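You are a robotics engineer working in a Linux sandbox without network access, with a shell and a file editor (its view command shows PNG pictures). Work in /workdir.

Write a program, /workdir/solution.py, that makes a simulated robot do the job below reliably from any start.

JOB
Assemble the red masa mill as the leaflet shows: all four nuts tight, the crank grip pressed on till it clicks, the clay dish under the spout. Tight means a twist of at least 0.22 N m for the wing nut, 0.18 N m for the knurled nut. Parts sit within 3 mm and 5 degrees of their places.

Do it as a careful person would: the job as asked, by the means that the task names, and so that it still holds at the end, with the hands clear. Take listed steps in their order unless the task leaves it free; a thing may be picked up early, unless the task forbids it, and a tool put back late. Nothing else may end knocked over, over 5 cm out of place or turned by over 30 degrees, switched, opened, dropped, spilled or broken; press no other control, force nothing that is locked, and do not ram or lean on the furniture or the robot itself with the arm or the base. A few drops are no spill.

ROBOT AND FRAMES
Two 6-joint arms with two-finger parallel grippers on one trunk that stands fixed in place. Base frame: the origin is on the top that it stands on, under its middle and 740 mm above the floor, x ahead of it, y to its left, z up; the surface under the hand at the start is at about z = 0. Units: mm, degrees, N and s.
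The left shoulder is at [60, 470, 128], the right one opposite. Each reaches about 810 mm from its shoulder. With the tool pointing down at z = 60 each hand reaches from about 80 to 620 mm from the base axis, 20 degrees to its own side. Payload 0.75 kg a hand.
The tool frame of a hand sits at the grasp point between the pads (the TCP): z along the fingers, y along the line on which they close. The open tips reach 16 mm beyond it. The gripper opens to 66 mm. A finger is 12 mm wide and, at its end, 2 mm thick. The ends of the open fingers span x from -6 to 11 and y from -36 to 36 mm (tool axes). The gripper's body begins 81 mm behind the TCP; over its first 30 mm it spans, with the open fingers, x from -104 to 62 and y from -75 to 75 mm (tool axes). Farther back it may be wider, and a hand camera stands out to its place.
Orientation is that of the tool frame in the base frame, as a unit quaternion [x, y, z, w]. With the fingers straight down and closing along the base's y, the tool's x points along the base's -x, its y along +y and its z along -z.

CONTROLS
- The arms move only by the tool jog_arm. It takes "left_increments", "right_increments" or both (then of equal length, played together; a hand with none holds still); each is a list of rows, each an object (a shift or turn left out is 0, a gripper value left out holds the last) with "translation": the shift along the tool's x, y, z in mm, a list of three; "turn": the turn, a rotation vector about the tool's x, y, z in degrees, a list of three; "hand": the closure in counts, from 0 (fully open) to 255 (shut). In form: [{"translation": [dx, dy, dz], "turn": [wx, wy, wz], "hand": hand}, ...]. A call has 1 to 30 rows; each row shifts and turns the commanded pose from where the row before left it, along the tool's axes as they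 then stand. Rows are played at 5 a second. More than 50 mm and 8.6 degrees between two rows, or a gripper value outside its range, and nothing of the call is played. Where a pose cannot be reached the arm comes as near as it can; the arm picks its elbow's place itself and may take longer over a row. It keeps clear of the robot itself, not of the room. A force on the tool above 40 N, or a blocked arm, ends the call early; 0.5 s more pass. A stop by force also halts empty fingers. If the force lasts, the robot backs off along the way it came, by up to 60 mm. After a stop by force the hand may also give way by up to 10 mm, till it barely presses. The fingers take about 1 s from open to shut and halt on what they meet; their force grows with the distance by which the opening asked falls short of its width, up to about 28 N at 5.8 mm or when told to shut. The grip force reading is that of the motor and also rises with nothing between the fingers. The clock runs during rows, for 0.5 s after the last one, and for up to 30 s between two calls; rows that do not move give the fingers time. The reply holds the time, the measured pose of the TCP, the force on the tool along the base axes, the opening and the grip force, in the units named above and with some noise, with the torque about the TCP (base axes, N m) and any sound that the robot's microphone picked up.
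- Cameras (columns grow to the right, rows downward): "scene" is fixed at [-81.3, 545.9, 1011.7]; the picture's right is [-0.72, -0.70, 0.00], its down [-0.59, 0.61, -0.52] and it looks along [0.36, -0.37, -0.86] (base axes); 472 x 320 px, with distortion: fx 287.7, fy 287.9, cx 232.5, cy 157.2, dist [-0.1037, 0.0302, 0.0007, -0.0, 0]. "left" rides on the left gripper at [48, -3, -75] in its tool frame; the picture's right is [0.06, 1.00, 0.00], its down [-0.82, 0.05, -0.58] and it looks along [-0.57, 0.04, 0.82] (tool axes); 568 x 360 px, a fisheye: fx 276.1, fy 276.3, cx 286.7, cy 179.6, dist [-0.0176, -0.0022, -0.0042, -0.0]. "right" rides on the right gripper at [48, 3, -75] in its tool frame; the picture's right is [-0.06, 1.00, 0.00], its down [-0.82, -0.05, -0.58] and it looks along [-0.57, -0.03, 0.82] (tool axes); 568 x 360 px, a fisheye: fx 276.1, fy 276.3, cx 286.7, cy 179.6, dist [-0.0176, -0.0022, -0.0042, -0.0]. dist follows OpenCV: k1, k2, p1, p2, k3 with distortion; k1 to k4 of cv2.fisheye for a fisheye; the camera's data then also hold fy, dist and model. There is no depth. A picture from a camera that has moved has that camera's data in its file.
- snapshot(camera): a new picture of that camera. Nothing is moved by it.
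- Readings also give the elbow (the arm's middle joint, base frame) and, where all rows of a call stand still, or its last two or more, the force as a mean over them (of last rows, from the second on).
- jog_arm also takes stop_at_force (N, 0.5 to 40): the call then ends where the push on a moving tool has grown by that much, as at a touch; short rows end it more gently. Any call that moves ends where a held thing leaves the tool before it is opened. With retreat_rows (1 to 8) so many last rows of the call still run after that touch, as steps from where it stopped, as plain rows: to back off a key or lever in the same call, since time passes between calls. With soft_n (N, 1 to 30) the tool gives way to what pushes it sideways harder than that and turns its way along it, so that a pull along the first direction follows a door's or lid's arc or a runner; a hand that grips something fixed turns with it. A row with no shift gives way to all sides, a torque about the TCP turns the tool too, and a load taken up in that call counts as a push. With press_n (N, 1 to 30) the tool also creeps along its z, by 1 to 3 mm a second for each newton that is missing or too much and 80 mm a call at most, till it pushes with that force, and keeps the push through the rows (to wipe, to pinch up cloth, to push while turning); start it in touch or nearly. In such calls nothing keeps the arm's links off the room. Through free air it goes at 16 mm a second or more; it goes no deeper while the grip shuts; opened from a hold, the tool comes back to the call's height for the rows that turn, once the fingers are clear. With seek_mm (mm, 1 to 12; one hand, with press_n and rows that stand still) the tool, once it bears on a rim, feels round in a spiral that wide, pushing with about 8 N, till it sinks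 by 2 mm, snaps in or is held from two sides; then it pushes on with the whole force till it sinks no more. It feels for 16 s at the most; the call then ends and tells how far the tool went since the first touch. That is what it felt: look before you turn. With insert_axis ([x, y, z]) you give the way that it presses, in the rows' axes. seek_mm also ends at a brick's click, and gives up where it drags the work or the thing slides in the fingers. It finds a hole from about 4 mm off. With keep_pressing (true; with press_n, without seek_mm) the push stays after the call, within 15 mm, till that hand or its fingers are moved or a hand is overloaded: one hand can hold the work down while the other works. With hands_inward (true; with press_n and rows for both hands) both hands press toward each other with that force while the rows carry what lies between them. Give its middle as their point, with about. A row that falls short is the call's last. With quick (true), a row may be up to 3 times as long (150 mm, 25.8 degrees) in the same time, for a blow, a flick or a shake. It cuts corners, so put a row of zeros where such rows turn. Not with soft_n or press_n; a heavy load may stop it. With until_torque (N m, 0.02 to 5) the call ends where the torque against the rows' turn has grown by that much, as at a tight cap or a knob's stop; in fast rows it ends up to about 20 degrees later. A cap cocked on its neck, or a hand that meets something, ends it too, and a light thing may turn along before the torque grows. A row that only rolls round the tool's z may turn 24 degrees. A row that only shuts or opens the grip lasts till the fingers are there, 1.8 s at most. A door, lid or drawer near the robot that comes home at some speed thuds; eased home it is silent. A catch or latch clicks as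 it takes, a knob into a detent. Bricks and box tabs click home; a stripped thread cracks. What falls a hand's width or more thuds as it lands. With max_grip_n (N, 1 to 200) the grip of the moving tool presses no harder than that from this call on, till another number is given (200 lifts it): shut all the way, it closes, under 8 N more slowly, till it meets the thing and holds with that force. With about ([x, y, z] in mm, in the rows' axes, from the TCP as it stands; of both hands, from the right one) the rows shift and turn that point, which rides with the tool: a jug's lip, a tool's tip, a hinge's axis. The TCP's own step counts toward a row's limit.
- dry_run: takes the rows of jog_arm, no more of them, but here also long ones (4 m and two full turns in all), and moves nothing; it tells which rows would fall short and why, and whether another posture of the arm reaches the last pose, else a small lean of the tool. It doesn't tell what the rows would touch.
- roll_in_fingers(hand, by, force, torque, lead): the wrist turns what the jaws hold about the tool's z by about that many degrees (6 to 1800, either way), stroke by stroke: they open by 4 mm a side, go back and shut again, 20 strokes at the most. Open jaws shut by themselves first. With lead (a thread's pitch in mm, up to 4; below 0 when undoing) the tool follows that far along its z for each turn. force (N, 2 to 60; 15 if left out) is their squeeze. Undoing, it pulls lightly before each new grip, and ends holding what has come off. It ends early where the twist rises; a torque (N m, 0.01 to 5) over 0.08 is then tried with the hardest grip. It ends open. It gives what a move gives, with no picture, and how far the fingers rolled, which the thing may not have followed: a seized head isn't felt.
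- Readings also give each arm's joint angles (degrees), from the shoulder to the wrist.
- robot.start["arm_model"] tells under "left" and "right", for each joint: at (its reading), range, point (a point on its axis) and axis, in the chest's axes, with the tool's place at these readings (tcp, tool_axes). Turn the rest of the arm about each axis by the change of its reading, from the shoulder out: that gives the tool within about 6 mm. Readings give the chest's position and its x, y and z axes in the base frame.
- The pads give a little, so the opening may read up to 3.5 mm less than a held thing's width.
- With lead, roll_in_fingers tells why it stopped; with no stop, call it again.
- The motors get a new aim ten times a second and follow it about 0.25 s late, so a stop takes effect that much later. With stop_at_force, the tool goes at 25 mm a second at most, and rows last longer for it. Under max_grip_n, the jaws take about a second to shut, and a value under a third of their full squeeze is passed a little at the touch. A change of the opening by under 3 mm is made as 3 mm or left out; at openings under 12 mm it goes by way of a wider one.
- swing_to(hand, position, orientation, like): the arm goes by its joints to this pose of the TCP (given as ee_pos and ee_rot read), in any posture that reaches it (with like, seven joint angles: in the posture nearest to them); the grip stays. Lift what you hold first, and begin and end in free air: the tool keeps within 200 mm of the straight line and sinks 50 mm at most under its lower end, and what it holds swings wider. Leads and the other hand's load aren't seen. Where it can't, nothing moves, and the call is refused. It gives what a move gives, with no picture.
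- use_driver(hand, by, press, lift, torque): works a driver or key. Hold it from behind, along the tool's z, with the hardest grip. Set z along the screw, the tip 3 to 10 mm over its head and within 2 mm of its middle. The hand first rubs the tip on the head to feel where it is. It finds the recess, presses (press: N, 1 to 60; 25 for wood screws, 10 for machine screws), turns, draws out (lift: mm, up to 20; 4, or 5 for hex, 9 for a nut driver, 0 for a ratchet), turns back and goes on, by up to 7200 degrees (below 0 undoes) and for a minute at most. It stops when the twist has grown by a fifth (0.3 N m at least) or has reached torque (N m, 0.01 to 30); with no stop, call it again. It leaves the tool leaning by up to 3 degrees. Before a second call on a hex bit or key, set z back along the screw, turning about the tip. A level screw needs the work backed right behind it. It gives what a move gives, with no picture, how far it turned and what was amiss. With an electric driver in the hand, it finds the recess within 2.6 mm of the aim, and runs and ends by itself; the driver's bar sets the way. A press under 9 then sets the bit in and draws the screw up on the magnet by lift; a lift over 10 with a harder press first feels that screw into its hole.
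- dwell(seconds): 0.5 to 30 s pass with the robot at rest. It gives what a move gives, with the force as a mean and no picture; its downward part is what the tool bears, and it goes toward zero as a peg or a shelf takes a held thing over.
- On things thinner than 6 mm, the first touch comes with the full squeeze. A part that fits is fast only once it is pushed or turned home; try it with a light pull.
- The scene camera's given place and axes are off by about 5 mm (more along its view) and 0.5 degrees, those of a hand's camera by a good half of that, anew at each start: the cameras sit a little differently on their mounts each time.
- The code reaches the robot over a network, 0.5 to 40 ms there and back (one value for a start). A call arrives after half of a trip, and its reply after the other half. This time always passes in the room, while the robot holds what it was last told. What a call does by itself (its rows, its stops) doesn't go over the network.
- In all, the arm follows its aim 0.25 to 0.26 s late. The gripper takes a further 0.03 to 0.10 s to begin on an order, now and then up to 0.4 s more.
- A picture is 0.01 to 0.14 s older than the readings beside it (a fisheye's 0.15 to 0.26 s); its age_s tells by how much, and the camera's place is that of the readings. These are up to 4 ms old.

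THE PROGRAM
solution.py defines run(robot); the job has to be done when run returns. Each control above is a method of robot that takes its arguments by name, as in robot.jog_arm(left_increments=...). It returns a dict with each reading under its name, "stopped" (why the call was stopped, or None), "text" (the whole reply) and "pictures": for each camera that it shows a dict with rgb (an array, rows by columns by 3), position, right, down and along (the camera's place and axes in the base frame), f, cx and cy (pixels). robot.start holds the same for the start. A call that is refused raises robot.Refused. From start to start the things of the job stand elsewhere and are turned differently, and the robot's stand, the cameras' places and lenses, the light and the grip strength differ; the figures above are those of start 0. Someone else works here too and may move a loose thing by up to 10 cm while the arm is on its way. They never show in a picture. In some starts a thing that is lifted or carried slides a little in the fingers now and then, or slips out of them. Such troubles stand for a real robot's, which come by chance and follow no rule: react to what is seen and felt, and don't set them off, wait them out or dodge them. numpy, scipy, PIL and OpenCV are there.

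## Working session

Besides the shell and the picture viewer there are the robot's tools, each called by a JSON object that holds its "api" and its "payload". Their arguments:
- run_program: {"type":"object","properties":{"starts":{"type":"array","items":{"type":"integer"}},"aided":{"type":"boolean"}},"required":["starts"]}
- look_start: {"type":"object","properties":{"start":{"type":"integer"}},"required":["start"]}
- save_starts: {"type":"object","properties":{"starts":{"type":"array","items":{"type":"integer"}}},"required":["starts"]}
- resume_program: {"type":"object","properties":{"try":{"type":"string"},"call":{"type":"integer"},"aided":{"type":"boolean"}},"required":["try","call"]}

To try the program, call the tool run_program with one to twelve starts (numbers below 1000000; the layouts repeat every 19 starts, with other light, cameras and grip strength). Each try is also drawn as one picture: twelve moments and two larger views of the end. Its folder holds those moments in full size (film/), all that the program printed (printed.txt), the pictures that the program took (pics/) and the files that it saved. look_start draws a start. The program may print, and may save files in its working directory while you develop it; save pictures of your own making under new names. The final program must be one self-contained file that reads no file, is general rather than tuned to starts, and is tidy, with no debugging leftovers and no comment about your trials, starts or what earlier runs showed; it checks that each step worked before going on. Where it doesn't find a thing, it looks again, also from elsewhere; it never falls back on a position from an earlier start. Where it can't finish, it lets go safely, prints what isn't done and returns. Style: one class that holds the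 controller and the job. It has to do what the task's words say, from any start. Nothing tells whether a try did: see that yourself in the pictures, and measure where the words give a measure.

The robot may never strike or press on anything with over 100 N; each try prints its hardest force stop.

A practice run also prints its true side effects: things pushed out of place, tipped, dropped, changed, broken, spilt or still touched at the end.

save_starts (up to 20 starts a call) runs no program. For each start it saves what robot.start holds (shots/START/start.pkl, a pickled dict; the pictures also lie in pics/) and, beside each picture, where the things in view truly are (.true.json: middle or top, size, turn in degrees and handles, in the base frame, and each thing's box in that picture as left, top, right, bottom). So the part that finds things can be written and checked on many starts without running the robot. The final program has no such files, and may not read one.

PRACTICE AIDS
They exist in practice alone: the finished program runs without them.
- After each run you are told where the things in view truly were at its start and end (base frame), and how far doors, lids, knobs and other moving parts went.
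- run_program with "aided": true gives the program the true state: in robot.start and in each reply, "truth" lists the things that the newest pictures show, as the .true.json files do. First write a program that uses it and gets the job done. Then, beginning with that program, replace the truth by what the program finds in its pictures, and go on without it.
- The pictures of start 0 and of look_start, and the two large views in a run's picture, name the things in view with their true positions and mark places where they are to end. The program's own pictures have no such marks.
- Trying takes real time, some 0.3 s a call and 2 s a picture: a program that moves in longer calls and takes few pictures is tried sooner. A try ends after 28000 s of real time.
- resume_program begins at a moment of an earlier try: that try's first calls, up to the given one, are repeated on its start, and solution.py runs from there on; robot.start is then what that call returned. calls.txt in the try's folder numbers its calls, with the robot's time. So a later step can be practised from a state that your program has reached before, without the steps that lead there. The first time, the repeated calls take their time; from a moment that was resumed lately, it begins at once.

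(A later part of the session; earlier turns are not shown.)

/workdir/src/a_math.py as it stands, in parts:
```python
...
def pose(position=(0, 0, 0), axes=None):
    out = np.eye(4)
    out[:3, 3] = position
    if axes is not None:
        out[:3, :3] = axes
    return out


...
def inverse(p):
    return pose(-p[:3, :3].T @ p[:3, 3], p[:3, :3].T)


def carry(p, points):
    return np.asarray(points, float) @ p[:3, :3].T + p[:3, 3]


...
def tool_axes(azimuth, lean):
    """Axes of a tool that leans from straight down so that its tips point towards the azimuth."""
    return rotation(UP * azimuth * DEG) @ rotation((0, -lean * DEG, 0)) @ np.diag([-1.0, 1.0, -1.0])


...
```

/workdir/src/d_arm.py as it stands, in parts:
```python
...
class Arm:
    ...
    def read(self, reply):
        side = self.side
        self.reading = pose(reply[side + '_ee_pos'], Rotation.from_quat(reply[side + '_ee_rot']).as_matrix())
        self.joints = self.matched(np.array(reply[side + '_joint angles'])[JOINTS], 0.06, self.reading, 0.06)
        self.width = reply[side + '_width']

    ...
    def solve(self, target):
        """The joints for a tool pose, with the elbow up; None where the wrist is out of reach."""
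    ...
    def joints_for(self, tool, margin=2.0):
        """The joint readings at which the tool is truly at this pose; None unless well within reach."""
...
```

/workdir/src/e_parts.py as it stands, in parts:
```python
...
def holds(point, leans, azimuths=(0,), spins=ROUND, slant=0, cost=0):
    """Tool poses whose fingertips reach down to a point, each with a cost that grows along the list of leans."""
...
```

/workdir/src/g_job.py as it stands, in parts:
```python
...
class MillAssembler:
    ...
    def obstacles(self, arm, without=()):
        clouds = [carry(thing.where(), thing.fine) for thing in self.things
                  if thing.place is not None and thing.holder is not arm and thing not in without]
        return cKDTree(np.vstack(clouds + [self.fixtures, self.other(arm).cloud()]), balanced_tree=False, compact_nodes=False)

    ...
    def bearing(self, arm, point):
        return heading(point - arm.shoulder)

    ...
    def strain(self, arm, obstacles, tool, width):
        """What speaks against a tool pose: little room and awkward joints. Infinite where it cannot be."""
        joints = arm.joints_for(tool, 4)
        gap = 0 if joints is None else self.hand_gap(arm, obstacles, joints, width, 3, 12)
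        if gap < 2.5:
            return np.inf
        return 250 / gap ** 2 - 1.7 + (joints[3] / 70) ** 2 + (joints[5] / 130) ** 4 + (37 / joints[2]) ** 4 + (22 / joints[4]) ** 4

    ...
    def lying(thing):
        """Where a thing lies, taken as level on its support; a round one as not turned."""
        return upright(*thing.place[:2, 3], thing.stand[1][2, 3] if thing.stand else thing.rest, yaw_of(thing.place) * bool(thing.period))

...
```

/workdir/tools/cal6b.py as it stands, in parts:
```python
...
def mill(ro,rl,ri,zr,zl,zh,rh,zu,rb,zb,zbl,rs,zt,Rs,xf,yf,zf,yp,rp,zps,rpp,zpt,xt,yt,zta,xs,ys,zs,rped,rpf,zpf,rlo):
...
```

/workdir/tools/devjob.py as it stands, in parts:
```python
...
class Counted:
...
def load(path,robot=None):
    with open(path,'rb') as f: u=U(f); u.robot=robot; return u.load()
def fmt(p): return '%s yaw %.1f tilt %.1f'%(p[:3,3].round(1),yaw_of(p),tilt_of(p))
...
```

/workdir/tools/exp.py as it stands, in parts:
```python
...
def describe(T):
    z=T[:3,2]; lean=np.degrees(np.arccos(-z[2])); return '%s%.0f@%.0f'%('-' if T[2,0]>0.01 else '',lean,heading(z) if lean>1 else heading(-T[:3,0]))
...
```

```bash
cd /workdir; sed -n 330,650p src/g_job.py
```

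```text
        """Takes a thing to stand here, with whatever still rides on it, and returns them all."""
        self.believe(thing, place, ON_TABLE)
        riders = [rider for rider in self.things if rider.stand and rider.stand[0] == thing.name]
        for rider in riders:
            self.believe(rider, None if place is None else place @ rider.stand[1], ON_TABLE)
        return [thing] + riders

    def search(self, snapshots, things, low, high):
        """Seeks things on a patch of the table, the most telling first, and returns those not found."""
        views = [self.view(snapshot) for snapshot in snapshots]
        for view in views:
            view.blot(carry(inverse(view.eye()) @ self.mill.place, self.mill.fine))
        plan = Plan(views, low, high)
        plan.free[(plan.places > LEAFLET[0][:2]).all(2)] = 0
        for thing in things:
            self.put(thing, None)
        for thing in self.things:
            if thing.place is not None and not thing.holder:
                points = carry(thing.place, thing.fine)
                plan.strike(points[points[:, 2] < 45])
        for thing in sorted(things, key=lambda thing: TELLING.index(thing.name)):
            rated = [(score + np.mean([self.support(views, each) for each in self.put(thing, place)]), place)
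                     for score, place in plan.candidates(thing, 4)]
            rating, place = max(rated, key=lambda entry: entry[0])
            for each in self.put(thing, place if rating > 1.05 else None):
                if each.place is not None:
                    for view in self.nearest(views, place[:3, 3] + UP * 15, 3):
                        self.locate(view, each)
                    plan.strike(carry(each.place, each.fine))
        return [thing for thing in things if thing.place is None]

    # Calibrating -------------------------------------------------------------------------------

    def learn_mount(self, snapshot):
        """The fingers show in their own camera's picture and tell how it sits on the hand."""
        picture, arm, joints, width = snapshot
        dependence, expected = self.belief.dependence([((arm, 'mount'), -adjoint(arm.mount))]), inverse(arm.mount)
        fit = View(picture, arm, joints).fit(finger_edges(width), expected, self.belief.doubt(dependence))
        if fit and fit.support > 0.6:
            self.belief.update(dependence, *fit.evidence(expected))

    def doubt_arms(self, share):
        for arm in self.arms:
            self.belief.reset((arm, 'offsets'), np.diag(share * np.array([1.3, 0.5, 0.5, 3, 3, 3])) ** 2)
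            self.belief.reset((arm, 'mount'), share ** 2 * spread(2.5, 2.5, 4, 0.3, 0.3, 0.3))

    def learn_from_mill(self, snapshot):
        arm = snapshot[1]
        self.belief.reset((arm, 'bias'), spread(0.3, 0.3, 0.3, 0.08, 0.08, 0.08))
        fit = self.locate(self.view(snapshot), self.mill, 0.45)
        arm.bias = np.eye(4)
        return fit

    def photograph(self, arm, target, distance, turn=0, leans=(-10, 5, 20, 35), roll=0):
        """A snapshot of the target from the nearest viewpoint like this that has room; None if none has."""
        obstacles = self.obstacles(arm)
        for farther, lean in itertools.product((0, 30, 60, 100, 140), leans):
            tool = self.viewpoint(arm, target, distance + farther, self.bearing(arm, target) + turn, lean, roll)
            joints = arm.joints_for(tool, 6)
            if joints is not None and self.hand_gap(arm, obstacles, joints, arm.width, 8) > ROOMY + 4:
                self.travel(arm, tool, rest=2)
                return self.snapshot(arm)
        return None

    def survey(self):
        """Pictures of the whole table, from above."""
        targets = {self.right: [(220, -60), (370, -90), (540, -160), (350, -290), (190, -270)],
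                   self.left: [(440, 520), (260, 470), (440, 300), (250, 260), (230, 70), (380, 110)]}
        snapshots = []
        for arm in (self.right, self.left):
            self.park(self.other(arm))
            snapshots += [self.photograph(arm, np.array([*target, 0.0]), 310) for target in targets[arm]]
        return [snapshot for snapshot in snapshots if snapshot]

    def find_mill(self, snapshots):
        """The mill is the largest red patch."""
        patches = []
        for snapshot in snapshots:
            red, green, blue = np.moveaxis(cv2.blur(np.asarray(snapshot[0]['rgb'], np.float32), (3, 3)) + 8, 2, 0)
            mask = (red > 1.4 * green) & (red > 1.3 * blue) & (green < 1.3 * blue)
            _, _, stats, middles = cv2.connectedComponentsWithStats(mask.astype(np.uint8))
            patches += [(area, middle, snapshot) for area, middle in zip(stats[1:, 4], middles[1:])]
        for _, middle, snapshot in sorted(patches, key=lambda patch: -patch[0])[:4]:
            view, fits = self.view(snapshot), []
            spot = view.spot(middle, 65)
            for yaw in (0, 12, -12):
                self.believe(self.mill, upright(*spot[:2], 0, yaw), spread(15, 15, 0.01, 0.01, 0.01, 4))
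                doubt = self.belief.doubt(self.dependence(view, self.mill))
                fit = view.fit(self.mill.shape, inverse(view.eye()) @ self.mill.place, doubt, keep=10)
                fits += [fit] if fit else []
            best = max(fits, key=lambda fit: fit.support, default=None)
            if best and best.support > 0.45:
                place = view.eye() @ best.place
                self.believe(self.mill, upright(*place[:2, 3], 0, yaw_of(place)), spread(20, 20, 0.01, 0.01, 0.01, 4))
                self.belief.update(self.dependence(view, self.mill), *best.evidence(inverse(view.eye()) @ self.mill.place))
                return
        raise Trouble('the mill is not in sight')

    def calibrate(self, snapshots):
        """Finds each arm's joint and camera errors from pictures of the mill, which is bolted down."""
        looks = {self.left: [(260, 35, 25, 40), (260, -20, 30, -45), (250, 10, 0, 85), (250, 10, 5, -80), (280, 15, 42, 0),
                             (230, 20, 0, 0)],
                 self.right: [(340, 0, 35, 0), (320, -25, 40, 35), (320, 20, 40, -40), (330, 0, 35, 80), (330, 0, 35, -80),
                              (400, -5, 45, 0)]}
        for arm in self.arms:
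            self.park(self.other(arm))
            for distance, turn, lean, roll in looks[arm]:
                snapshot = self.photograph(arm, carry(self.mill.place, (0, 0, 80)), distance, turn, (lean, lean + 8), roll)
                if snapshot:
                    snapshots.append(snapshot)
                    self.learn_from_mill(snapshot)
        for share in (0.5, 0.3):
            self.doubt_arms(share)
            self.belief.reset((self.mill, 'place'), spread(3, 3, 0.01, 0.01, 0.01, 0.5))
            for arm in self.arms:
                for snapshot in [snapshot for snapshot in snapshots if snapshot[1] is arm][:3]:
                    self.learn_mount(snapshot)
            seen = [snapshot[1] for snapshot in snapshots if self.learn_from_mill(snapshot)]
        if min(seen.count(arm) for arm in self.arms) < 4:
            raise Trouble('the mill does not show clearly enough')
        self.doubt_arms(0)
        self.belief.reset((self.mill, 'place'), np.zeros((6, 6)))

    def get_ready(self):
        for arm in self.arms:
            self.take_over(arm)
        self.doubt_arms(1)
        snapshots = self.survey()
        for arm in self.arms:
            self.learn_mount(next(snapshot for snapshot in snapshots if snapshot[1] is arm))
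        self.find_mill(snapshots)
        self.calibrate(snapshots)
        return snapshots

    # Choosing grips ----------------------------------------------------------------------------

    def strain(self, arm, obstacles, tool, width):
        """What speaks against a tool pose: little room and awkward joints. Infinite where it cannot be."""
        joints = arm.joints_for(tool, 4)
        gap = 0 if joints is None else self.hand_gap(arm, obstacles, joints, width, 3, 12)
        if gap < 2.5:
            return np.inf
        return 250 / gap ** 2 - 1.7 + (joints[3] / 70) ** 2 + (joints[5] / 130) ** 4 + (37 / joints[2]) ** 4 + (22 / joints[4]) ** 4

    @staticmethod
    def headroom(obstacles, thing, place):
        """How far a thing has to be raised from a place to be free of all that is beside it and through it."""
        points = np.vstack([carry(place, thing.fine), place[:3, 3]])
        beside = cKDTree(points[:, :2]).query(obstacles.data[:, :2], distance_upper_bound=12)[0] < 12
        return max(obstacles.data[beside & (obstacles.data[:, 2] < 260), 2].max(initial=0) - place[2, 3], 0) + ROOMY

    def landing(self, arm, obstacles, thing, tool, rise, drop):
        """The strain of setting a thing down, and how far above its goal it has to be let go."""
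        if arm.joints_for(raised(tool, rise), 1) is None:
            return np.inf, 0
        worst, best = 0, (np.inf, 0)
        for height in np.r_[np.arange(0, drop + 1, 4), np.arange(drop + 6, rise, 8)][::-1]:
            worst = max(worst, self.strain(arm, obstacles, raised(tool, height), thing.width + 7))
            if worst == np.inf:
                break
            best = min(best, (worst + height / 4, height)) if height <= drop else best
        return best

    def choose(self, arm, thing, start, goals, drop=0):
        """The best way to take a thing from its start to one of the goals: cost, grip, goal and drop."""
        obstacles, best, landings = self.obstacles(arm, [thing]), (np.inf, None, None, 0), {}
        rise = self.headroom(obstacles, thing, goals[0])
        takes = sorted(((rank + self.strain(arm, obstacles, start @ grip, thing.width + 12), grip) for rank, grip in thing.grips),
                       key=lambda take: take[0])
        for cost, grip in takes:
            if cost >= best[0]:
                break
            if self.way_out(arm, obstacles, arm.joints_for(start @ grip), thing.width + 12) is None:
                continue
            for goal in goals:
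                key = np.round(goal @ grip + 1e-4, 2).tobytes()
                if key not in landings:
                    landings[key] = self.landing(arm, obstacles, thing, goal @ grip, rise, drop)
                if cost + landings[key][0] < best[0]:
                    best = cost + landings[key][0], grip, goal, landings[key][1]
        return best

    def seat_of(self, thing, height=0):
        """Where a part belongs, or a place straight over that."""
        return self.named[thing.onto].place @ thing.seat @ upright(0, 0, height, thing.turn)

    @staticmethod
    def lying(thing):
        """Where a thing lies, taken as level on its support; a round one as not turned."""
        return upright(*thing.place[:2, 3], thing.stand[1][2, 3] if thing.stand else thing.rest, yaw_of(thing.place) * bool(thing.period))

    def handover(self, thing, goals):
        """A free spot where the right hand can put a thing down and the left hand take it: cost and the way there."""
        obstacles, spots, best = self.obstacles(self.left, [thing]), [], (np.inf, None)
        for x, y, yaw in itertools.product(range(200, 330, 20), range(-160, 100, 20), range(0, thing.period or 1, 30)):
            spot = upright(x, y, 0, yaw)
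            room = self.gap(obstacles, carry(spot, thing.coarse), 50)
            if room > 12:
                costs = [next((cost for cost, grip in thing.grips if arm.joints_for(spot @ grip, 5) is not None), np.inf) for arm in self.arms]
                spots.append((sum(costs) - room / 10 + np.hypot(x - 250, y) / 100, spot))
        for _, spot in sorted(spots, key=lambda spot: spot[0])[:60:3]:
            onward = self.choose(self.left, thing, spot, goals, thing.drop)[0]
            if onward < best[0]:
                way = self.choose(self.right, thing, self.lying(thing), [spun(spot, turn) for turn in ((0,) if thing.period else ROUND)], 4)
                best = min(best, (way[0] + onward, way), key=lambda option: option[0])
            if best[0] < 10 + thing.drop:
                break
        return best

    # Taking ------------------------------------------------------------------------------------

    def settle(self, arm, tool, point, within=0.5, tries=6):
        """Moves to a pose and corrects with three joints, until this point of the tool is close to its place."""
        if span(arm.tool(), tool) > 3:
            self.slide(arm, tool, 6, rest=1)
        for _ in range(tries):
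            at = carry(arm.tool(), point)
            if np.linalg.norm((carry(tool, point) - at) * (1, 1, 0.5)) < within:
                break
            turns = np.linalg.pinv(arm.levers(arm.joints, at).T * (1, 1, 0.3, 0, 1, 0)) @ (carry(tool, point) - at)
            self.glide(arm, [arm.joints + turns * (1, 1, 0.3, 0, 1, 0)], 3, rest=1)

    def orient(self, view, thing):
        """Turns the belief about a thing to where its straight edges match the picture best."""
        place, scores = inverse(view.eye()) @ thing.where(), {}
        for turn in np.arange(-thing.period / 2, thing.period / 2, 3):
            points, tangents = view.visible(thing.shape, spun(place, turn))
            if len(points) >= 12:
                scores[turn] = view.refine(points, tangents, spun(place, turn), spun(place, turn), spread(*[0.3] * 6), (3, 2.5)).support
        thing.place = spun(thing.place, max(scores, key=scores.get, default=0))

    def sight(self, arm, thing):
        """A close look at a thing on the table; True if it is about where it was believed to be."""
        view = self.view(self.snapshot(arm))
        self.believe(thing, thing.place if thing.period else upright(*thing.place[:3, 3]), ON_TABLE)
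        if not self.locate(view, thing):
            return False
        if thing.name in ('grinding plate', 'worm'):
            self.orient(view, thing)
            self.believe(thing, thing.place, ON_TABLE)
            self.locate(view, thing)
        return True

    def hover(self, arm, tool, width):
        """A pose on the way in to a tool pose, from which the camera sees what the fingers will meet."""
        obstacles = self.obstacles(arm)
        out = self.way_out(arm, obstacles, arm.joints_for(tool, 0), width)
        if not out:
            raise Trouble(f'the {arm.side} hand finds no way in')
        last = arm.tool(out[-1])
        farther = shifted(tool, 42 * unit(last[:3, 3] - tool[:3, 3]))
        joints = arm.joints_for(farther)
        return farther if len(out) < 7 and joints is not None and self.hand_gap(arm, obstacles, joints, width) > ROOMY else last

    def grasp(self, arm, thing, grip):
        """From the hover over a thing: goes in, shuts the fingers, lifts it a little and looks how it is held."""
        tool = upright(*thing.place[:3, 3], yaw_of(thing.place) * bool(thing.period)) @ grip
        self.settle(arm, shifted(tool, 14 * unit(arm.tool()[:3, 3] - tool[:3, 3])), PINCH[:3, 3], 1.5)
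        self.settle(arm, tool, PINCH[:3, 3], 0.9, 14)
        self.set_fingers(arm, 0)
        if not -5 < arm.width - thing.width < 4 or arm.width < 0.5:
            raise Trouble(f'the fingers did not close on the {thing.name}')
        off = inverse(arm.tool()) @ tool
        self.believe(thing, pose(off[:3, 3] * (1, 0, 1), off[:3, :3]) @ inverse(grip), spread(1.5, 1.5, 1.5, 2, 2, 3), arm)
        self.slide(arm, raised(arm.tool(), 24), 6, rest=2)
        if not self.look([arm], [thing]):
            raise Trouble(f'the {thing.name} does not show in the hand')

    def watch(self, arm):
        """Sends a free hand to where its camera sees the mill from the side."""
        self.travel(arm, self.lookout(arm), OPEN)

    def lookout(self, arm):
        if arm is self.right:
            return self.viewpoint(arm, carry(self.mill.place, (0, 0, 150)), 290, 55, 45)
        return self.viewpoint(arm, carry(self.mill.place, (0, 0, 110)), 270, -40, 30)

    # Fitting -----------------------------------------------------------------------------------

    def offset(self, thing):
        """A part's place as seen from its seat."""
        return inverse(self.seat_of(thing)) @ thing.where()

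    def check_hold(self, arm, thing):
        """Looks with both hands at the mill and at the held part, which may have shifted in the fingers."""
        onto = self.named[thing.onto]
        self.belief.loosen((thing, 'place'), spread(0.3, 0.3, 0.3, 0.5, 0.5, 0.5))
        self.belief.loosen((arm, 'bias'), spread(0.3, 0.3, 0.3, 0.05, 0.05, 0.05))
        return thing in self.look([arm, self.other(arm)], dict.fromkeys([self.mill, onto, thing]))

    def hold_over(self, arm, thing, height, within=0.5, aside=(0, 0)):
        self.settle(arm, self.seat_of(thing, height) @ upright(*aside) @ inverse(thing.place), thing.place[:3, 3], within)

    def lower(self, arm, thing, height, pace=4, aside=(0, 0)):
        """Lowers a held part towards a height over its seat, and returns the height that it gets to."""
        self.slide(arm, self.seat_of(thing, height) @ upright(*aside) @ inverse(thing.place), pace, rest=1, lead=np.zeros(6))
        return self.offset(thing)[2, 3]

    def enter(self, arm, thing, gate):
        """Feels a held part into a narrow fit, trying farther and farther from where the cameras put it."""
        for attempt in range(20):
            aside = 0.8 * np.sqrt(attempt) * direction(137.5 * attempt)[:2]
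            if attempt % 4 == 0:
                self.hold_over(arm, thing, gate + 5, 1.0)
                self.check_hold(arm, thing)
            self.hold_over(arm, thing, gate + 4, aside=aside)
            if self.lower(arm, thing, gate - 7, aside=aside) < gate - 3:
                return
            self.lower(arm, thing, gate + 4, aside=aside)
        raise Trouble(f'the {thing.name} does not go in')

    def let_go(self, arm, thing, place, doubt):
        self.set_fingers(arm, min(arm.width + 8, OPEN))
        self.believe(thing, place, doubt)
```

```bash
cd /workdir; cat tools/exp.py tools/devjob.py tools/fake.py tools/dev.py tools/mv.py tools/mont.py tools/p1.py tools/f5.py; cat solution.py
```

```text
exec(open('/workdir/tools/devjob.py').read())
import glob,re
def start_no(): return int(re.search(r'start(\d+)',os.getcwd()).group(1))
def describe(T):
    z=T[:3,2]; lean=np.degrees(np.arccos(-z[2])); return '%s%.0f@%.0f'%('-' if T[2,0]>0.01 else '',lean,heading(z) if lean>1 else heading(-T[:3,0]))
def guard(f):
    def run(robot):
        box={}
        try: f(robot,box)
        except Exception:
            traceback.print_exc(file=sys.stdout,limit=-3)
            if 's' in box: save(box['s'],'fail.pkl')
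        if 's' in box: pickle.dump(box['s'].moves,open('moves.pkl','wb'))
    return run
def tw(p): t=to_twist(p); return np.r_[t[:3],t[3:]/DEG].round(1)
def take(s,arm,th,goals,drop=0):
    for _ in range(3):
        start=s.lying(th); c,grip,goal,d=s.choose(arm,th,start,goals,drop)
        s.say(th.name,arm.side,'cost %.1f'%c,describe(start@grip),'->',describe(goal@grip),'drop',d)
        s.travel(arm,s.hover(arm,start@grip,th.width+12),th.width+12,rest=2)
        if not s.sight(arm,th): raise Trouble('not seen')
        s.say(' seen',tw(inverse(start)@th.place))
        if span(start,s.lying(th))<35: break
    s.grasp(arm,th,grip); s.say(' held w %.1f'%arm.width,tw(grip@th.place))
    return goal,d

def begin(robot,box,path=None):
    s=box['s']=Dev.resume(robot,path or f'/workdir/v/found{start_no()}.pkl'); s.floor=0; s.keep=True
    if path is None:
        for a in s.arms: a.sag=np.zeros(6)
    return s

def take_part(s,arm,th):
    th.turn=0; base=s.seat_of(th)
    goal,d=take(s,arm,th,[spun(base,t) for t in th.turns],th.drop)
    th.turn=yaw_of(inverse(base)@goal); th.stand=None; th.let=d
    return d
def F(s,arm): return np.array(s.reply[arm.side+'_force'])
def bring(s,arm,th):
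    rise=s.headroom(s.obstacles(arm),th,s.seat_of(th))
    s.travel(arm,s.seat_of(th,rise)@inverse(th.place)); s.watch(s.other(arm)); s.say('rise %.0f'%rise,s.check_hold(arm,th),tw(s.offset(th)))
def gate(s,arm,th,g):
    s.hold_over(arm,th,g+5,1.0); ok=s.check_hold(arm,th); s.hold_over(arm,th,g+3); s.say('gate',g,ok,tw(s.offset(th)),F(s,arm))
    h=s.lower(arm,th,g-6); s.say(' ->',tw(s.offset(th)),F(s,arm)); return h<g-2.5
def seat(s,arm,th,d=0):
    s.lower(arm,th,d-2 if d==0 else d,6); s.say('seat',tw(s.offset(th)),F(s,arm))
    s.let_go(arm,th,s.seat_of(th),spread(.5,.5,1,.3,.3,2)); s.say('let go',arm.width)
def truth(s,name):
    t=s.robot.truth.get(name); return t and {k:v for k,v in t.items() if k in('middle','turn','turned','tilt','turn_deg')}
def load_view(s,path):
    import json
    p=json.load(open(path[:-4]+'.json')); p['rgb']=cv2.imread(path)[:,:,::-1]
    arm=s.left if 'left' in path.split('/')[-1] else s.right
    reading=camera_pose(p)@inverse(arm.given_mount); j=arm.solve(reading)
    return s.view((p,arm,j,arm.width)),j
import os; os.environ['OPENBLAS_NUM_THREADS']='1'; os.environ['OMP_NUM_THREADS']='1'
import sys,types,traceback
exec(open('/workdir/tools/dev.py').read()); cv2.setNumThreads(0)
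import io
class Counted:
    def __init__(s,robot): s._r=robot; s.start=robot.start; s.Refused=robot.Refused; s.n=0; s.t=0; s.real=0; s.truth={}; s.note(robot.start)
    def note(s,r):
        s.t=r.get('time_s',s.t); w=0
        for t in r.get('truth') or []:
            n=t['name']
            if n=='wing nut': n+=str(w); w+=1
            s.truth[n]=t
    def __getattr__(s,name):
        def f(**kw):
            t=time.time(); s.n+=1; r=getattr(s._r,name)(**kw); s.real+=time.time()-t; s.note(r); return r
        return f
class P(pickle.Pickler):
    def persistent_id(s,o):
        if isinstance(o,Counted): return 'robot'
        if isinstance(o,type) and o.__name__ in ('Arm','Thing','Shape','Belief','Dev','MillAssembler','Fit','View','Exp') : return o.__name__
class U(pickle.Unpickler):
    def persistent_load(s,k): return s.robot if k=='robot' else globals().get(k,Dev)
def save(o,path):
    with open(path,'wb') as f: P(f).dump(o)
def load(path,robot=None):
    with open(path,'rb') as f: u=U(f); u.robot=robot; return u.load()
def fmt(p): return '%s yaw %.1f tilt %.1f'%(p[:3,3].round(1),yaw_of(p),tilt_of(p))
class Dev(MillAssembler):
    verbose=True; keep=True
    def __init__(s,robot):
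        super().__init__(Counted(robot)); s.moves=[]; s.fits=[]
    def say(s,*a): print(f'[{s.robot.n} {s.robot.t:.0f}s]',*a,flush=True)
    def log(s,*a):
        with open('log.txt','a') as f: print(f'[{s.robot.n} {s.robot.t:.0f}s]',*a,file=f)
    def order(s,control,**kw):
        r=super().order(control,**kw)
        if control!='jog_arm' or r['stopped'] or 'sound' in r or any(w in r['text'] for w in ('click','thud','crack','reach')): s.log(control,r['stopped'],{k:v for k,v in r.items() if not k.startswith(('left_','right_','chest','head','text','pictures','truth','time_s','stopped'))},'|'.join(l for l in r['text'].split('\n') if not l.startswith(('left_','right_','chest','head','time_s')))[:500])
        return r
    def glide(s,arm,way,pace,rest=0,lead=None):
        q0,aim0,sag0=arm.joints,arm.aim,arm.sag
        super().glide(arm,way,pace,rest,lead)
        s.moves.append((s.robot.n,arm.side,q0,aim0,sag0,way[-1],way[-2] if len(way)>1 else q0,arm.aim,arm.joints,lead is None,arm.load and arm.load.name,s.reply[arm.side+'_force'],s.reply[arm.side+'_wrist_torque']))
    def snapshot(s,arm):
        r=super().snapshot(arm); r[0]['n']=s.robot.n; return r
    def view(s,snapshot):
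        v=MillAssembler.view(snapshot); v.rgb=snapshot[0]['rgb']; v.n=snapshot[0].get('n',0); return v
    def locate(s,view,thing,least=0.35,**kw):
        before=inverse(view.eye())@thing.where(); dep=s.dependence(view,thing); got=[]; orig=view.fit
        def fit(*a,**k): got.append((orig(*a,**k),a)); return got[-1][0]
        view.fit=fit; sur=[]; so=s.belief.surprise; s.belief.surprise=lambda *a:(sur.append(so(*a)),sur[-1])[1]
        try: r=super().locate(view,thing,least,**kw)
        finally: del view.fit; del s.belief.surprise
        f=got[-1][0] if got else None
        if f is None: s.log('fit',view.n,view.arm.side[0],thing.name,'hidden'); return r
        d=to_twist(inverse(before)@f.place)
        s.log('fit',view.n,view.arm.side[0],thing.name,'OK' if r else 'REJ','sup %.2f n %d sur %.1f'%(f.support,len(f.points),sur[-1] if sur else -1),'d',np.r_[d[:3],d[3:]/DEG].round(1),'dist %.0f'%np.linalg.norm(f.place[:3,3]))
        if s.keep:
            uv=view.project(carry(f.place,f.points)); c=(uv.max(0)+uv.min(0))/2; h=max((uv.max(0)-uv.min(0)).max()/2*1.3,25)
            im=draw(view,[(uv,(255,0,255) if r else (0,0,255))],(c[0],c[1],h),400); cv2.putText(im,'%d%s %s %.2f'%(view.n,view.arm.side[0],thing.name,f.support),(4,14),0,0.5,(0,255,255))
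            os.makedirs('fits',exist_ok=True); cv2.imwrite('fits/%04d_%s.jpg'%(view.n,thing.name.replace(' ','_')),im)
        return r
    def lower(s,arm,th,height,*a,**k):
        b=s.offset(th); r=super().lower(arm,th,height,*a,**k); t=lambda p:np.r_[to_twist(p)[:3],to_twist(p)[3:]/DEG].round(1)
        if height<b[2,3]: s.say('  lower',round(height,1),t(b),'->',t(s.offset(th)),np.array(s.reply[arm.side+'_force']))
        return r
    def checkpoint(s,name):
        save(s,f'ck_{name}.pkl'); s.say('checkpoint',name,'call',s.robot.n,'cpu %.0f real %.0f'%(time.process_time(),s.robot.real))
    @classmethod
    def resume(cls,robot,path):
        s=load(path,Counted(robot)); s.__class__=cls; s.reply=robot.start; s.moves=[]
        for a in s.arms: a.read(robot.start)
        new=make_things()
        for a,b in zip(s.things,new):
            for k,v in vars(b).items():
                if k not in ('place','holder','seated')+(('turn',) if 'turn' in vars(a) else ())+(('stand','rest') if 'gates' in vars(a) and k in ('stand','rest') and a.place is not None else ()): setattr(a,k,v)
        return s
exec(open('/workdir/tools/devjob.py').read())
class Fake:
    """kinematic stand-in for planner tests"""
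    class Refused(Exception): pass
    def __init__(s,n):
        s.start=pickle.load(open(f'/workdir/shots/{n}/start.pkl','rb')); s.arms={h:Arm(h,s.start) for h in ('left','right')}
        s.cmd={h:a.forward(a.joints) for h,a in s.arms.items()}; s.w={h:66. for h in s.arms}; s.t=0
        s.start['truth']=json.load(open(f'/workdir/shots/{n}/pics/000_scene.true.json'))
        if isinstance(s.start['truth'],dict): s.start['truth']=s.start['truth']['things']
    def reply(s):
        r={'stopped':None,'text':'','time_s':s.t,'pictures':{}}
        for h,a in s.arms.items():
            T=s.cmd[h]; q=a.solve(T); assert q is not None
            r.update({h+'_ee_pos':T[:3,3],h+'_ee_rot':Rotation.from_matrix(T[:3,:3]).as_quat(),h+'_joint angles':np.insert(q,2,0),h+'_width':s.w[h],h+'_force':[0,0,0],h+'_wrist_torque':[0,0,0]})
        return r
    def jog_arm(s,left_increments=(),right_increments=(),**kw):
        for h,rows in (('left',left_increments),('right',right_increments)):
            assert len(rows)<=30
            for r in rows:
                t,w=np.array(r.get('translation',[0,0,0])),np.array(r.get('turn',[0,0,0])); assert np.linalg.norm(t)<=50 and np.linalg.norm(w)<=8.6
                s.cmd[h]=s.cmd[h]@from_twist(np.r_[t,w*DEG])
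                if 'hand' in r: s.w[h]=66*(1-r['hand']/255)
        s.t+=0.5+0.2*max(len(left_increments),len(right_increments)); return s.reply()
    def dry_run(s,**kw): return {'text':'every row is in reach','stopped':None}
    def swing_to(s,hand,position,orientation,like=None):
        s.cmd[hand]=pose(position,Rotation.from_quat(orientation).as_matrix()); return s.reply()
    def snapshot(s,camera):
        p=dict(s.start['pictures'][camera]); c=s.cmd[camera]@s.arms[camera].given_mount; p.update(position=c[:3,3],right=c[:3,0],down=c[:3,1],along=c[:3,2]); return {'pictures':{camera:p}}
import glob as _g, pickle, json, sys, time
for _f in sorted(_g.glob('/workdir/src/*.py')): exec(compile(open(_f).read(),_f,'exec'))
sys.path.insert(0,'/workdir/tools')
from base import readlog
np.set_printoptions(precision=2,suppress=True,linewidth=220)
def draw(v,items,box,size=600,gain=1.4):
    x,y,h=box; k=size/(2*h); M=np.array([[k,0,-(x-h)*k],[0,k,-(y-h)*k]])
    src=getattr(v,'rgb',v.image)
    im=cv2.warpAffine(np.ascontiguousarray(src[:,:,::-1]).astype(np.uint8),M,(size,size),flags=cv2.INTER_CUBIC); im=(255*(im/255.)**(1/gain)).astype(np.uint8)
    for uv,col in items:
        for p in (uv-[x-h,y-h])*k:
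            if np.isfinite(p).all() and abs(p).max()<1e4: cv2.circle(im,(int(round(p[0])),int(round(p[1]))),1,col,-1)
    return im
def sheet(ims,cols,dst='/workdir/v/a.png'):
    ims=list(ims)
    while len(ims)%cols: ims.append(ims[0]*0)
    cv2.imwrite(dst,np.vstack([np.hstack(ims[i:i+cols]) for i in range(0,len(ims),cols)]))
def overlay(v,sh,rel,size=450,pad=1.3,text='',others=(),dots=True):
    P,T=v.visible(sh,rel,others)
    if len(P)<2: return np.zeros((size,size,3),np.uint8)
    uv=v.project(carry(rel,P)); c=(uv.max(0)+uv.min(0))/2; h=max((uv.max(0)-uv.min(0)).max()/2*pad,12)
    im=draw(v,[(uv,(255,0,255))] if dots else [],(c[0],c[1],h),size); cv2.putText(im,text,(4,14),0,0.5,(0,255,255)); return im
def shots_of(run):
    """(index, side, picture, last reading) for each snapshot of a logged run"""
    L=readlog(f'/workdir/runs/{run}/log.pkl'); last=L[0][2]; out=[]
    for i,(n,kw,r,dt) in enumerate(L):
        if n=='snapshot': out.append((i,kw['camera'],r['pictures'][kw['camera']],last))
        elif 'left_ee_pos' in r: last=r
    return L[0][2],out
import pickle,sys,numpy as np
np.set_printoptions(precision=2,suppress=True,linewidth=220,floatmode='fixed',sign=' ')
M=pickle.load(open(f'/workdir/runs/{sys.argv[1]}/moves.pkl','rb'))
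for n,side,q0,aim0,sag0,tgt,prev,aim,q,free,load,F,T in M:
    if len(sys.argv)>2 and not int(sys.argv[2])<=n<=int(sys.argv[3]): continue
    print('%3d %s'%(n,side[0]),'want',np.clip(tgt-q0,-9,9),'daim',np.clip(aim-aim0,-9,9),'lag',aim-q,'err',q-tgt)
import sys, cv2, numpy as np
# usage: mont.py dst cols scale files...
dst=sys.argv[1]; cols=int(sys.argv[2]); s=float(sys.argv[3]); fs=sys.argv[4:]
ims=[]
for f in fs:
    im=cv2.imread(f); im=cv2.resize(im,None,fx=s,fy=s,interpolation=cv2.INTER_CUBIC if s>1 else cv2.INTER_AREA)
    cv2.putText(im,'/'.join(f.split('/')[-3:]).replace('pics/','').replace('.png',''),(4,14),0,0.5,(0,255,255),1)
    ims.append(im)
h=max(i.shape[0] for i in ims); w=max(i.shape[1] for i in ims)
rows=(len(ims)+cols-1)//cols
out=np.zeros((rows*h,cols*w,3),np.uint8)
for k,i in enumerate(ims): out[(k//cols)*h:(k//cols)*h+i.shape[0],(k%cols)*w:(k%cols)*w+i.shape[1]]=i
cv2.imwrite(dst,out)
exec(open('/workdir/tools/devjob.py').read())
def found(n):
    s=load(f'/workdir/v/found{n}.pkl',Counted(type('R',(),dict(start={},Refused=None))))
    for a,b in zip(s.things,make_things()):
        for k,v in vars(b).items():
            if k!="place": setattr(a,k,v)
    s.floor=0; return s
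def describe(T):
    z=T[:3,2]; lean=np.degrees(np.arccos(-z[2])); return '%s%.0f@%.0f'%('-' if T[2,0]>0.01 else '',lean,heading(z) if lean>1 else heading(-T[:3,0]))
if __name__=='__main__':
  os.chdir('/workdir/v')
  for n in map(int,sys.argv[1:]):
    s=found(n); print('start',n)
    for a in s.arms: a.joints=a.joints_for(pose(a.shoulder*(1,1,0)+260*direction(15*np.sign(a.shoulder[1]))+UP*290,tool_axes(15*np.sign(a.shoulder[1]),20)))
    for th in s.things[2:]:
        th.place=s.lying(th)
        goals=[spun(s.seat_of(th),t) for t in th.turns]; out=[]; t=time.time()
        for a in s.arms:
            c,g,goal,d=s.choose(a,th,th.place,goals,th.drop); ob=s.obstacles(a,[th])
            if g is not None: out.append('%s %.1f [%s -> %s] drop %d'%(a.side[0],c,describe(th.place@g),describe(goal@g),d))
            else:
                rise=s.headroom(ob,th,goals[0])
                pk=min(r+s.strain(a,ob,th.place@g,th.width+12) for r,g in th.grips); ld=min(r+s.landing(a,ob,th,goals[0]@spun(np.eye(4),0)@g,rise,th.drop)[0] for r,g in th.grips) if a.side=='left' else -1
                out.append('%s none(pick %.1f land %.1f)'%(a.side[0],pk,ld))
            if a.side=='left' and c<10+th.drop/2: break
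        else:
            if th.name not in('spindle','dish'):
                c,w=s.handover(th,goals); out.append('stage %.1f'%c+(' %s [%s -> %s] %.1f'%(w[2][:2,3],describe(th.place@w[1]),describe(w[2]@w[1]),w[0]) if w else ''))
        print('  %-14s'%th.name,th.place[:2,3].round(),' | '.join(out),'%.0fs'%(time.time()-t))
        th.place=goals[0]; th.seated=True
exec(open('/workdir/tools/f3.py').read().split("if __name__")[0])
ORDER=['dish','gasket','bridge','bronze bush','nylon bush','block','upper plate','hopper','wiper','grinding plate','crank','crank grip','knurled nut','worm','wing nut']
import glob
os.chdir('/workdir/v')
for n in map(int,sys.argv[1:]):
    s,shots,truth=load(sorted(glob.glob(f'/workdir/runs/*_start{n}/survey.pkl'))[-1],Counted(type('R',(),dict(start={},Refused=None))))
    for a,b in zip(s.things,make_things()):
        for k,v in vars(b).items():
            if k!='place': setattr(a,k,v)
    T={}
    for tr in truth:
        name,pl=true_pose(tr)
        if name=='upper plate': pl=upright(pl[0,3]-12.5,pl[1,3],0,0)
        if name=='crank': pl=pl@upright(-54.5,0)
        T.setdefault(name,[]).append(pl)
    def searched(th):
        out=[]
        for r,pl in sorted(s.rated,key=lambda e:-e[0]):
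            near=[(k,q) for k,v in T.items() for q in v if np.linalg.norm((q-pl)[:2,3])<14]
            if near and near[0][0]==th.name:
                if not out and th.place is not None: pl=th.place
                out.append('%.2f ok(%s,%.0f)'%(r,(pl-near[0][1])[:3,3].round(),wrap(yaw_of(pl)-yaw_of(near[0][1]),th.period)))
            else: out.append('%.2f %s'%(r,near[0][0] if near else pl[:2,3].round()))
        print('  %-14s'%th.name,' | '.join(out[:2]))
    s.searched=searched; t=time.time(); print('start',n,fmt(s.mill.place))
    s.search(shots,[t for k in ORDER for t in s.things if t.name==k],(40,-420),(700,660)); print(time.time()-t); del s.searched; save(s,f'/workdir/v/found{n}.pkl')
exec(open('/workdir/tools/exp.py').read(),globals())
@guard
def run(robot,box):
    s=begin(robot,box,'/workdir/runs/025_start4/ck_upper.pkl')
    L,R=s.arms; arm=L
    nuts=[t for t in s.things if t.name=='wing nut']
    th=min(nuts,key=lambda t:np.linalg.norm(t.place[:2,3]-(187,-24))); th.seat=pose(STUDS[1]+UP*102.8)
    th.grips=holds((0,0,7),(0,),spins=(90,270))
    s.park(R); d=take_part(s,arm,th); bring(s,arm,th)
    s.hold_over(arm,th,18,1); s.check_hold(arm,th); s.hold_over(arm,th,16,.4)
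    s.checkpoint('nutover')
    def tr():
        r=s.robot.snapshot(camera='right')
        return [(t['middle_mm'] if 'middle_mm' in t else t) for t in r['truth'] if t['name']=='wing nut' and [v for k,v in t.items() if k.startswith('mid')][0][2]>50]
    s.lower(arm,th,5); s.say(tr(),L.joints)
```

```bash
cd /workdir; ls runs | tail -20; ls runs/025_start4 runs/025_start4/film | head -50; ls v | head -80; python -c "
import json
t=json.load(open('shots/4/pics/000_scene.true.json'))
t=t['things'] if isinstance(t,dict) else t
for x in t: print(x)
"
```

```text
011_start15
011_start16
011_start17
011_start18
011_start9
012_start4
013_start4
014_start4
015_start4
016_start4
017_start4
018_start4
019_start4
020_start4
021_start4
022_start4
023_start4
024_start4
025_start4
026_start4
runs/025_start4:
calls.txt
ck_gasket.pkl
ck_upper.pkl
film
film.png
fits
log.txt
moves.pkl
pics
printed.txt
solution.py

runs/025_start4/film:
00_362s.png
01_362s.png
02_382s.png
03_382s.png
04_402s.png
05_402s.png
06_425s.png
07_425s.png
08_448s.png
09_448s.png
10_467s.png
11_467s.png
006_start15.pkl
006_start4.pkl
006_start8.pkl
a.png
a1.png
a2.png
b.png
c.png
cal6.pkl
finger.pkl
found0.pkl
found1.pkl
found10.pkl
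found11.pkl
found12.pkl
found13.pkl
found14.pkl
found15.pkl
found16.pkl
found17.pkl
found18.pkl
found2.pkl
found3.pkl
found4.pkl
found5.pkl
found6.pkl
found7.pkl
found8.pkl
found9.pkl
j1.pkl
log.txt
mill.pkl
o1.txt
o15.txt
o2.txt
o4.txt
o8.txt
sagrows.pkl
{'name': 'bronze bush', 'centre': [342.0, -54.0, 11.0], 'size': [32.0, 30.0, 22.0], 'yaw': -79.0, 'tilt': 0, 'foot_top_z': [0.0, 22.0], 'box': [277, 149, 288, 162]}
{'name': 'mill spindle', 'centre': [166.0, -300.0, 98.0], 'size': [14.0, 14.0, 182.0], 'yaw': -64.0, 'tilt': 0, 'foot_top_z': [7.0, 189.0], 'box': [378, 197, 421, 230]}
{'name': 'masa wiper', 'centre': [247.0, 170.0, 9.0], 'size': [112.0, 112.0, 18.0], 'yaw': -13.0, 'tilt': 0, 'foot_top_z': [0.0, 18.0], 'box': [177, 158, 216, 195]}
{'name': 'grinding plate', 'centre': [284.0, 328.0, 12.0], 'size': [100.0, 100.0, 24.0], 'yaw': -93.0, 'tilt': 0, 'foot_top_z': [0.0, 24.0], 'box': [126, 142, 163, 174]}
{'name': 'corn hopper', 'centre': [456.0, 579.0, 35.0], 'size': [125.0, 125.0, 70.0], 'yaw': -81.0, 'tilt': 0, 'foot_top_z': [0.0, 70.0], 'box': [62, 77, 102, 114]}
{'name': 'feed worm', 'centre': [304.0, -121.0, 17.0], 'size': [34.0, 34.0, 34.0], 'yaw': -96.0, 'tilt': 0, 'foot_top_z': [0.0, 34.0], 'box': [300, 163, 315, 177]}
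{'name': 'ring gasket', 'centre': [243.0, 505.0, 16.0], 'size': [139.0, 139.0, 4.0], 'yaw': -89.0, 'tilt': 0, 'foot_top_z': [14.0, 18.0], 'box': [56, 140, 105, 183]}
{'name': 'upper plate', 'centre': [452.0, 352.0, 15.0], 'size': [174.0, 173.0, 30.0], 'yaw': -90.0, 'tilt': 0, 'foot_top_z': [0.0, 30.0], 'box': [122, 92, 178, 135]}
{'name': 'bearing bridge', 'centre': [616.0, -201.0, 7.0], 'size': [240.0, 36.0, 14.0], 'yaw': -98.0, 'tilt': 0, 'foot_top_z': [0.0, 14.0], 'box': [294, 83, 355, 102]}
{'name': 'nylon bush', 'centre': [363.0, -104.0, 12.0], 'size': [30.0, 29.0, 24.0], 'yaw': -92.0, 'tilt': 0, 'foot_top_z': [0.0, 24.0], 'box': [295, 145, 307, 157]}
{'name': 'mill crank', 'centre': [490.0, -90.0, 15.0], 'size': [137.0, 28.0, 30.0], 'yaw': -96.0, 'tilt': 0, 'foot_top_z': [0.0, 30.0], 'box': [278, 110, 319, 127]}
{'name': 'crank washer', 'centre': [144.0, -256.0, 39.0], 'size': [24.0, 24.0, 3.0], 'yaw': -64.0, 'tilt': 0, 'foot_top_z': [37.0, 40.0], 'box': [360, 226, 371, 238]}
{'name': 'clay dish', 'centre': [340.0, -288.0, 19.0], 'size': [110.0, 107.0, 39.0], 'yaw': -94.0, 'tilt': 0, 'foot_top_z': [0.0, 39.0], 'box': [349, 145, 391, 183]}
{'name': 'wing nut', 'centre': [187.0, -24.0, 10.0], 'size': [34.0, 14.0, 19.0], 'yaw': -51.0, 'tilt': 0, 'foot_top_z': [0.0, 19.0], 'box': [261, 202, 272, 210]}
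{'name': 'wing nut', 'centre': [130.0, -29.0, 10.0], 'size': [34.0, 14.0, 19.0], 'yaw': -34.0, 'tilt': 0, 'foot_top_z': [0.0, 19.0], 'box': [262, 223, 272, 234]}
{'name': 'wing nut', 'centre': [226.0, -111.0, 10.0], 'size': [34.0, 14.0, 19.0], 'yaw': -18.0, 'tilt': 0, 'foot_top_z': [0.0, 19.0], 'box': [299, 191, 305, 202]}
```

View /workdir/runs/025_start4/film.png

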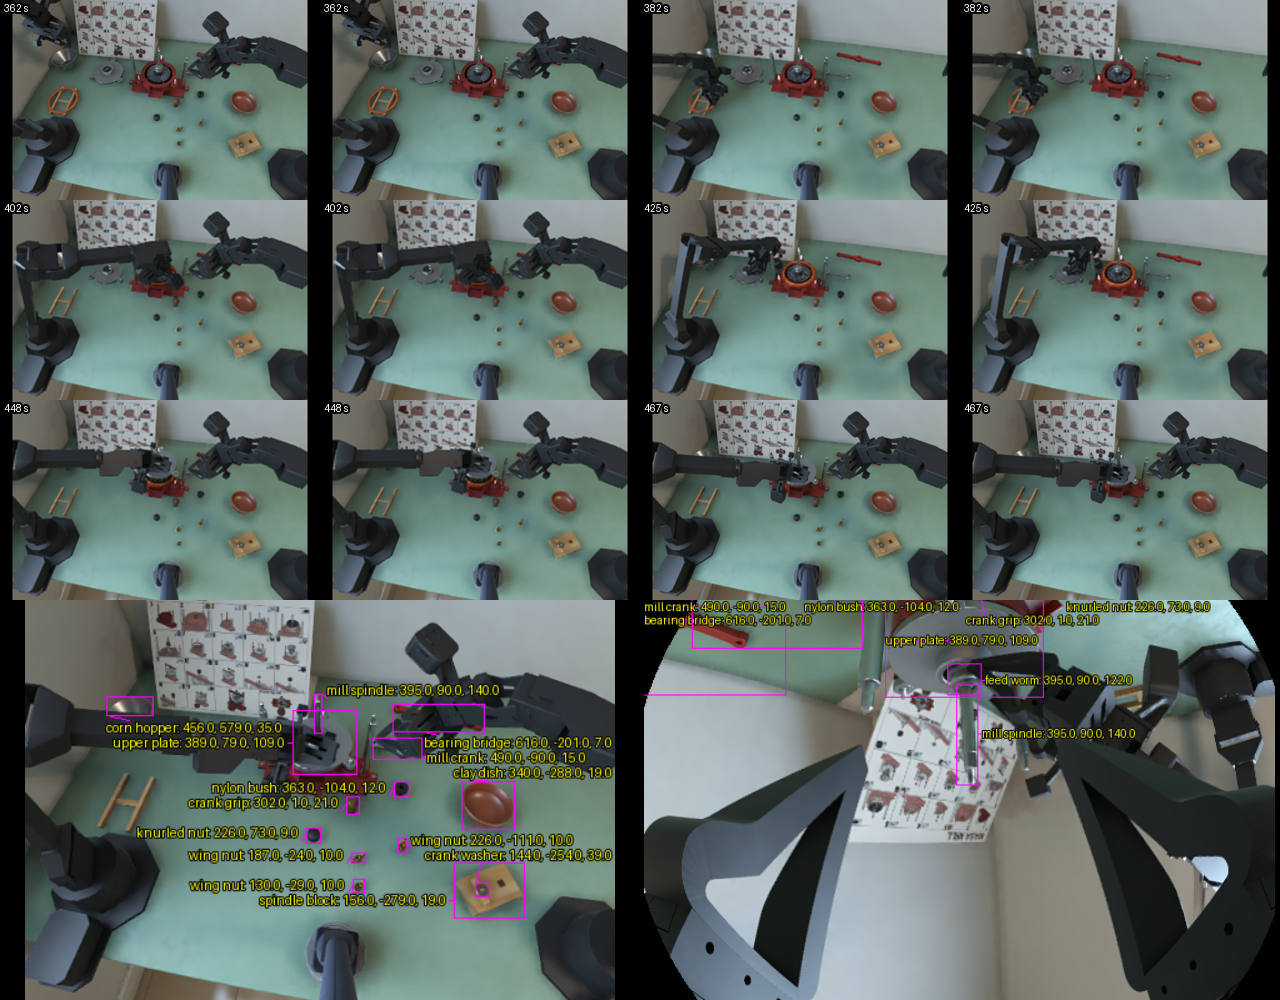

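```bash
cd /workdir; cat > tools/w1.py <<'EOF'
exec(open('/workdir/tools/exp.py').read())
os.chdir('/workdir/v')
s=load('/workdir/runs/026_start4/fail.pkl',Counted(type('R',(),dict(start={},Refused=None))))
L,R=s.arms
print(L.offsets,R.offsets,fmt(s.mill.place)); print(L.limits)
nuts=[t for t in s.things if t.name=='wing nut']
for th in nuts: print(fmt(th.place))
th=min(nuts,key=lambda t:np.linalg.norm(t.place[:2,3]-(187,-24)))
ob=s.obstacles(L,[th]); st=s.lying(th)
for r,g in holds((0,0,7),(0,10,20),spins=(90,270)):
    print(r,describe(st@g),L.joints_for(st@g,0),L.solve(st@g), s.strain(L,ob,st@g,44))
for stud in STUDS:
  for lean in (0,5,10,15,20):
    p=carry(s.mill.place,stud+UP*(115+10))
    T=pose(p,tool_axes(s.bearing(L,p),lean))@inverse(PINCH)
    print(p,lean,L.solve(T), R.solve(pose(p,tool_axes(s.bearing(R,p),lean+30))@inverse(PINCH)))
EOF
python tools/w1.py
```

```text
[ 1.01  0.35 -0.11 -3.89  0.61  0.19] [ 0.82  0.23 -0.28 -1.38 -0.17  0.34] [394.1  93.7  -0. ] yaw 0.3 tilt 0.0
[[-175.   76.]
 [-104.   70.]
 [   2.  150.]
 [-175.  175.]
 [-105.  126.]
 [-175.  175.]]
[ 226.4 -109.1   -1.2] yaw 160.7 tilt 0.0
[185.1 -23.9   0.1] yaw 129.6 tilt 0.0
[128.8 -30.    0.2] yaw 145.7 tilt 0.0
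0.0 0@-140 [ 75.01  37.21  73.23   3.97  68.55 -64.57] [ 76.22  37.75  72.94   0.    69.31 -64.26] inf
0.0 0@40 [ 74.54  36.73  74.1    3.82  68.49 115.01] [ 75.36  37.01  74.27   0.    68.71 114.87] inf
0.5 10@-140 [ 71.16  34.51  78.53  14.39  62.61 -72.84] [ 72.39  35.    78.25  10.39  63.35 -72.49] 0.2414606702270485
0.5 10@40 None [ 79.01  40.51  68.21  -9.03  76.26 121.06] inf
1.0 20@-140 [ 67.2   33.01  83.    26.27  58.63 -83.12] [ 68.45  33.46  82.75  22.22  59.34 -82.73] 0.40338243517209893
1.0 20@40 None [ 82.34  45.09  61.3  -16.95  84.73 125.08] inf
[480.39  94.2  124.99] 0 [ 41.8   56.05  16.37   0.01 107.58  -0.04] None
[480.39  94.2  124.99] 5 [41.8  44.12 39.28  0.   91.59 -0.04] None
[480.39  94.2  124.99] 10 [41.8  37.91 50.9   0.   81.18 -0.04] [53.31 51.31 34.72  0.   53.98 -0.05]
[480.39  94.2  124.99] 15 [41.8  33.06 60.04  0.   71.89 -0.04] [53.31 46.02 47.01  0.   41.97 -0.05]
[480.39  94.2  124.99] 20 [41.8  29.01 67.88  0.   63.1  -0.04] [53.31 42.72 55.67  0.   31.62 -0.05]
[350.5  168.17 124.99] 0 [46.1  14.11 88.92  0.   76.96 -0.04] None
[350.5  168.17 124.99] 5 [46.1  10.72 93.83  0.   70.45 -0.04] None
[350.5  168.17 124.99] 10 [46.1   7.49 98.65  0.   63.86 -0.04] [65.52 50.22 36.79  0.   52.99 -0.05]
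[350.5  168.17 124.99] 15 [ 46.1    4.44 103.38   0.    57.17  -0.05] [65.52 45.26 48.42  0.   41.32 -0.05]
[350.5  168.17 124.99] 20 [ 46.1    1.6  108.03   0.01  50.37  -0.05] [65.52 42.09 56.83  0.   31.09 -0.05]
[351.38  18.69 125.02] 0 [57.15 41.15 44.63  0.   94.22 -0.04] [59.19 23.6  79.63  0.   46.77 -0.05]
[351.38  18.69 125.02] 5 [57.15 35.57 54.62  0.   84.81 -0.04] [59.19 21.08 85.53  0.   38.4  -0.05]
[351.38  18.69 125.02] 10 [57.15 30.93 62.97  0.   76.1  -0.04] [59.19 19.03 90.93  0.   30.05 -0.05]
[351.38  18.69 125.02] 15 [57.15 26.91 70.35  0.   67.74 -0.04] [59.19 17.44 95.88  0.   21.69 -0.05]
[351.38  18.69 125.02] 20 [57.15 23.37 77.05  0.   59.58 -0.04] [ 59.19  16.34 100.39   0.01  13.28  -0.06]
```

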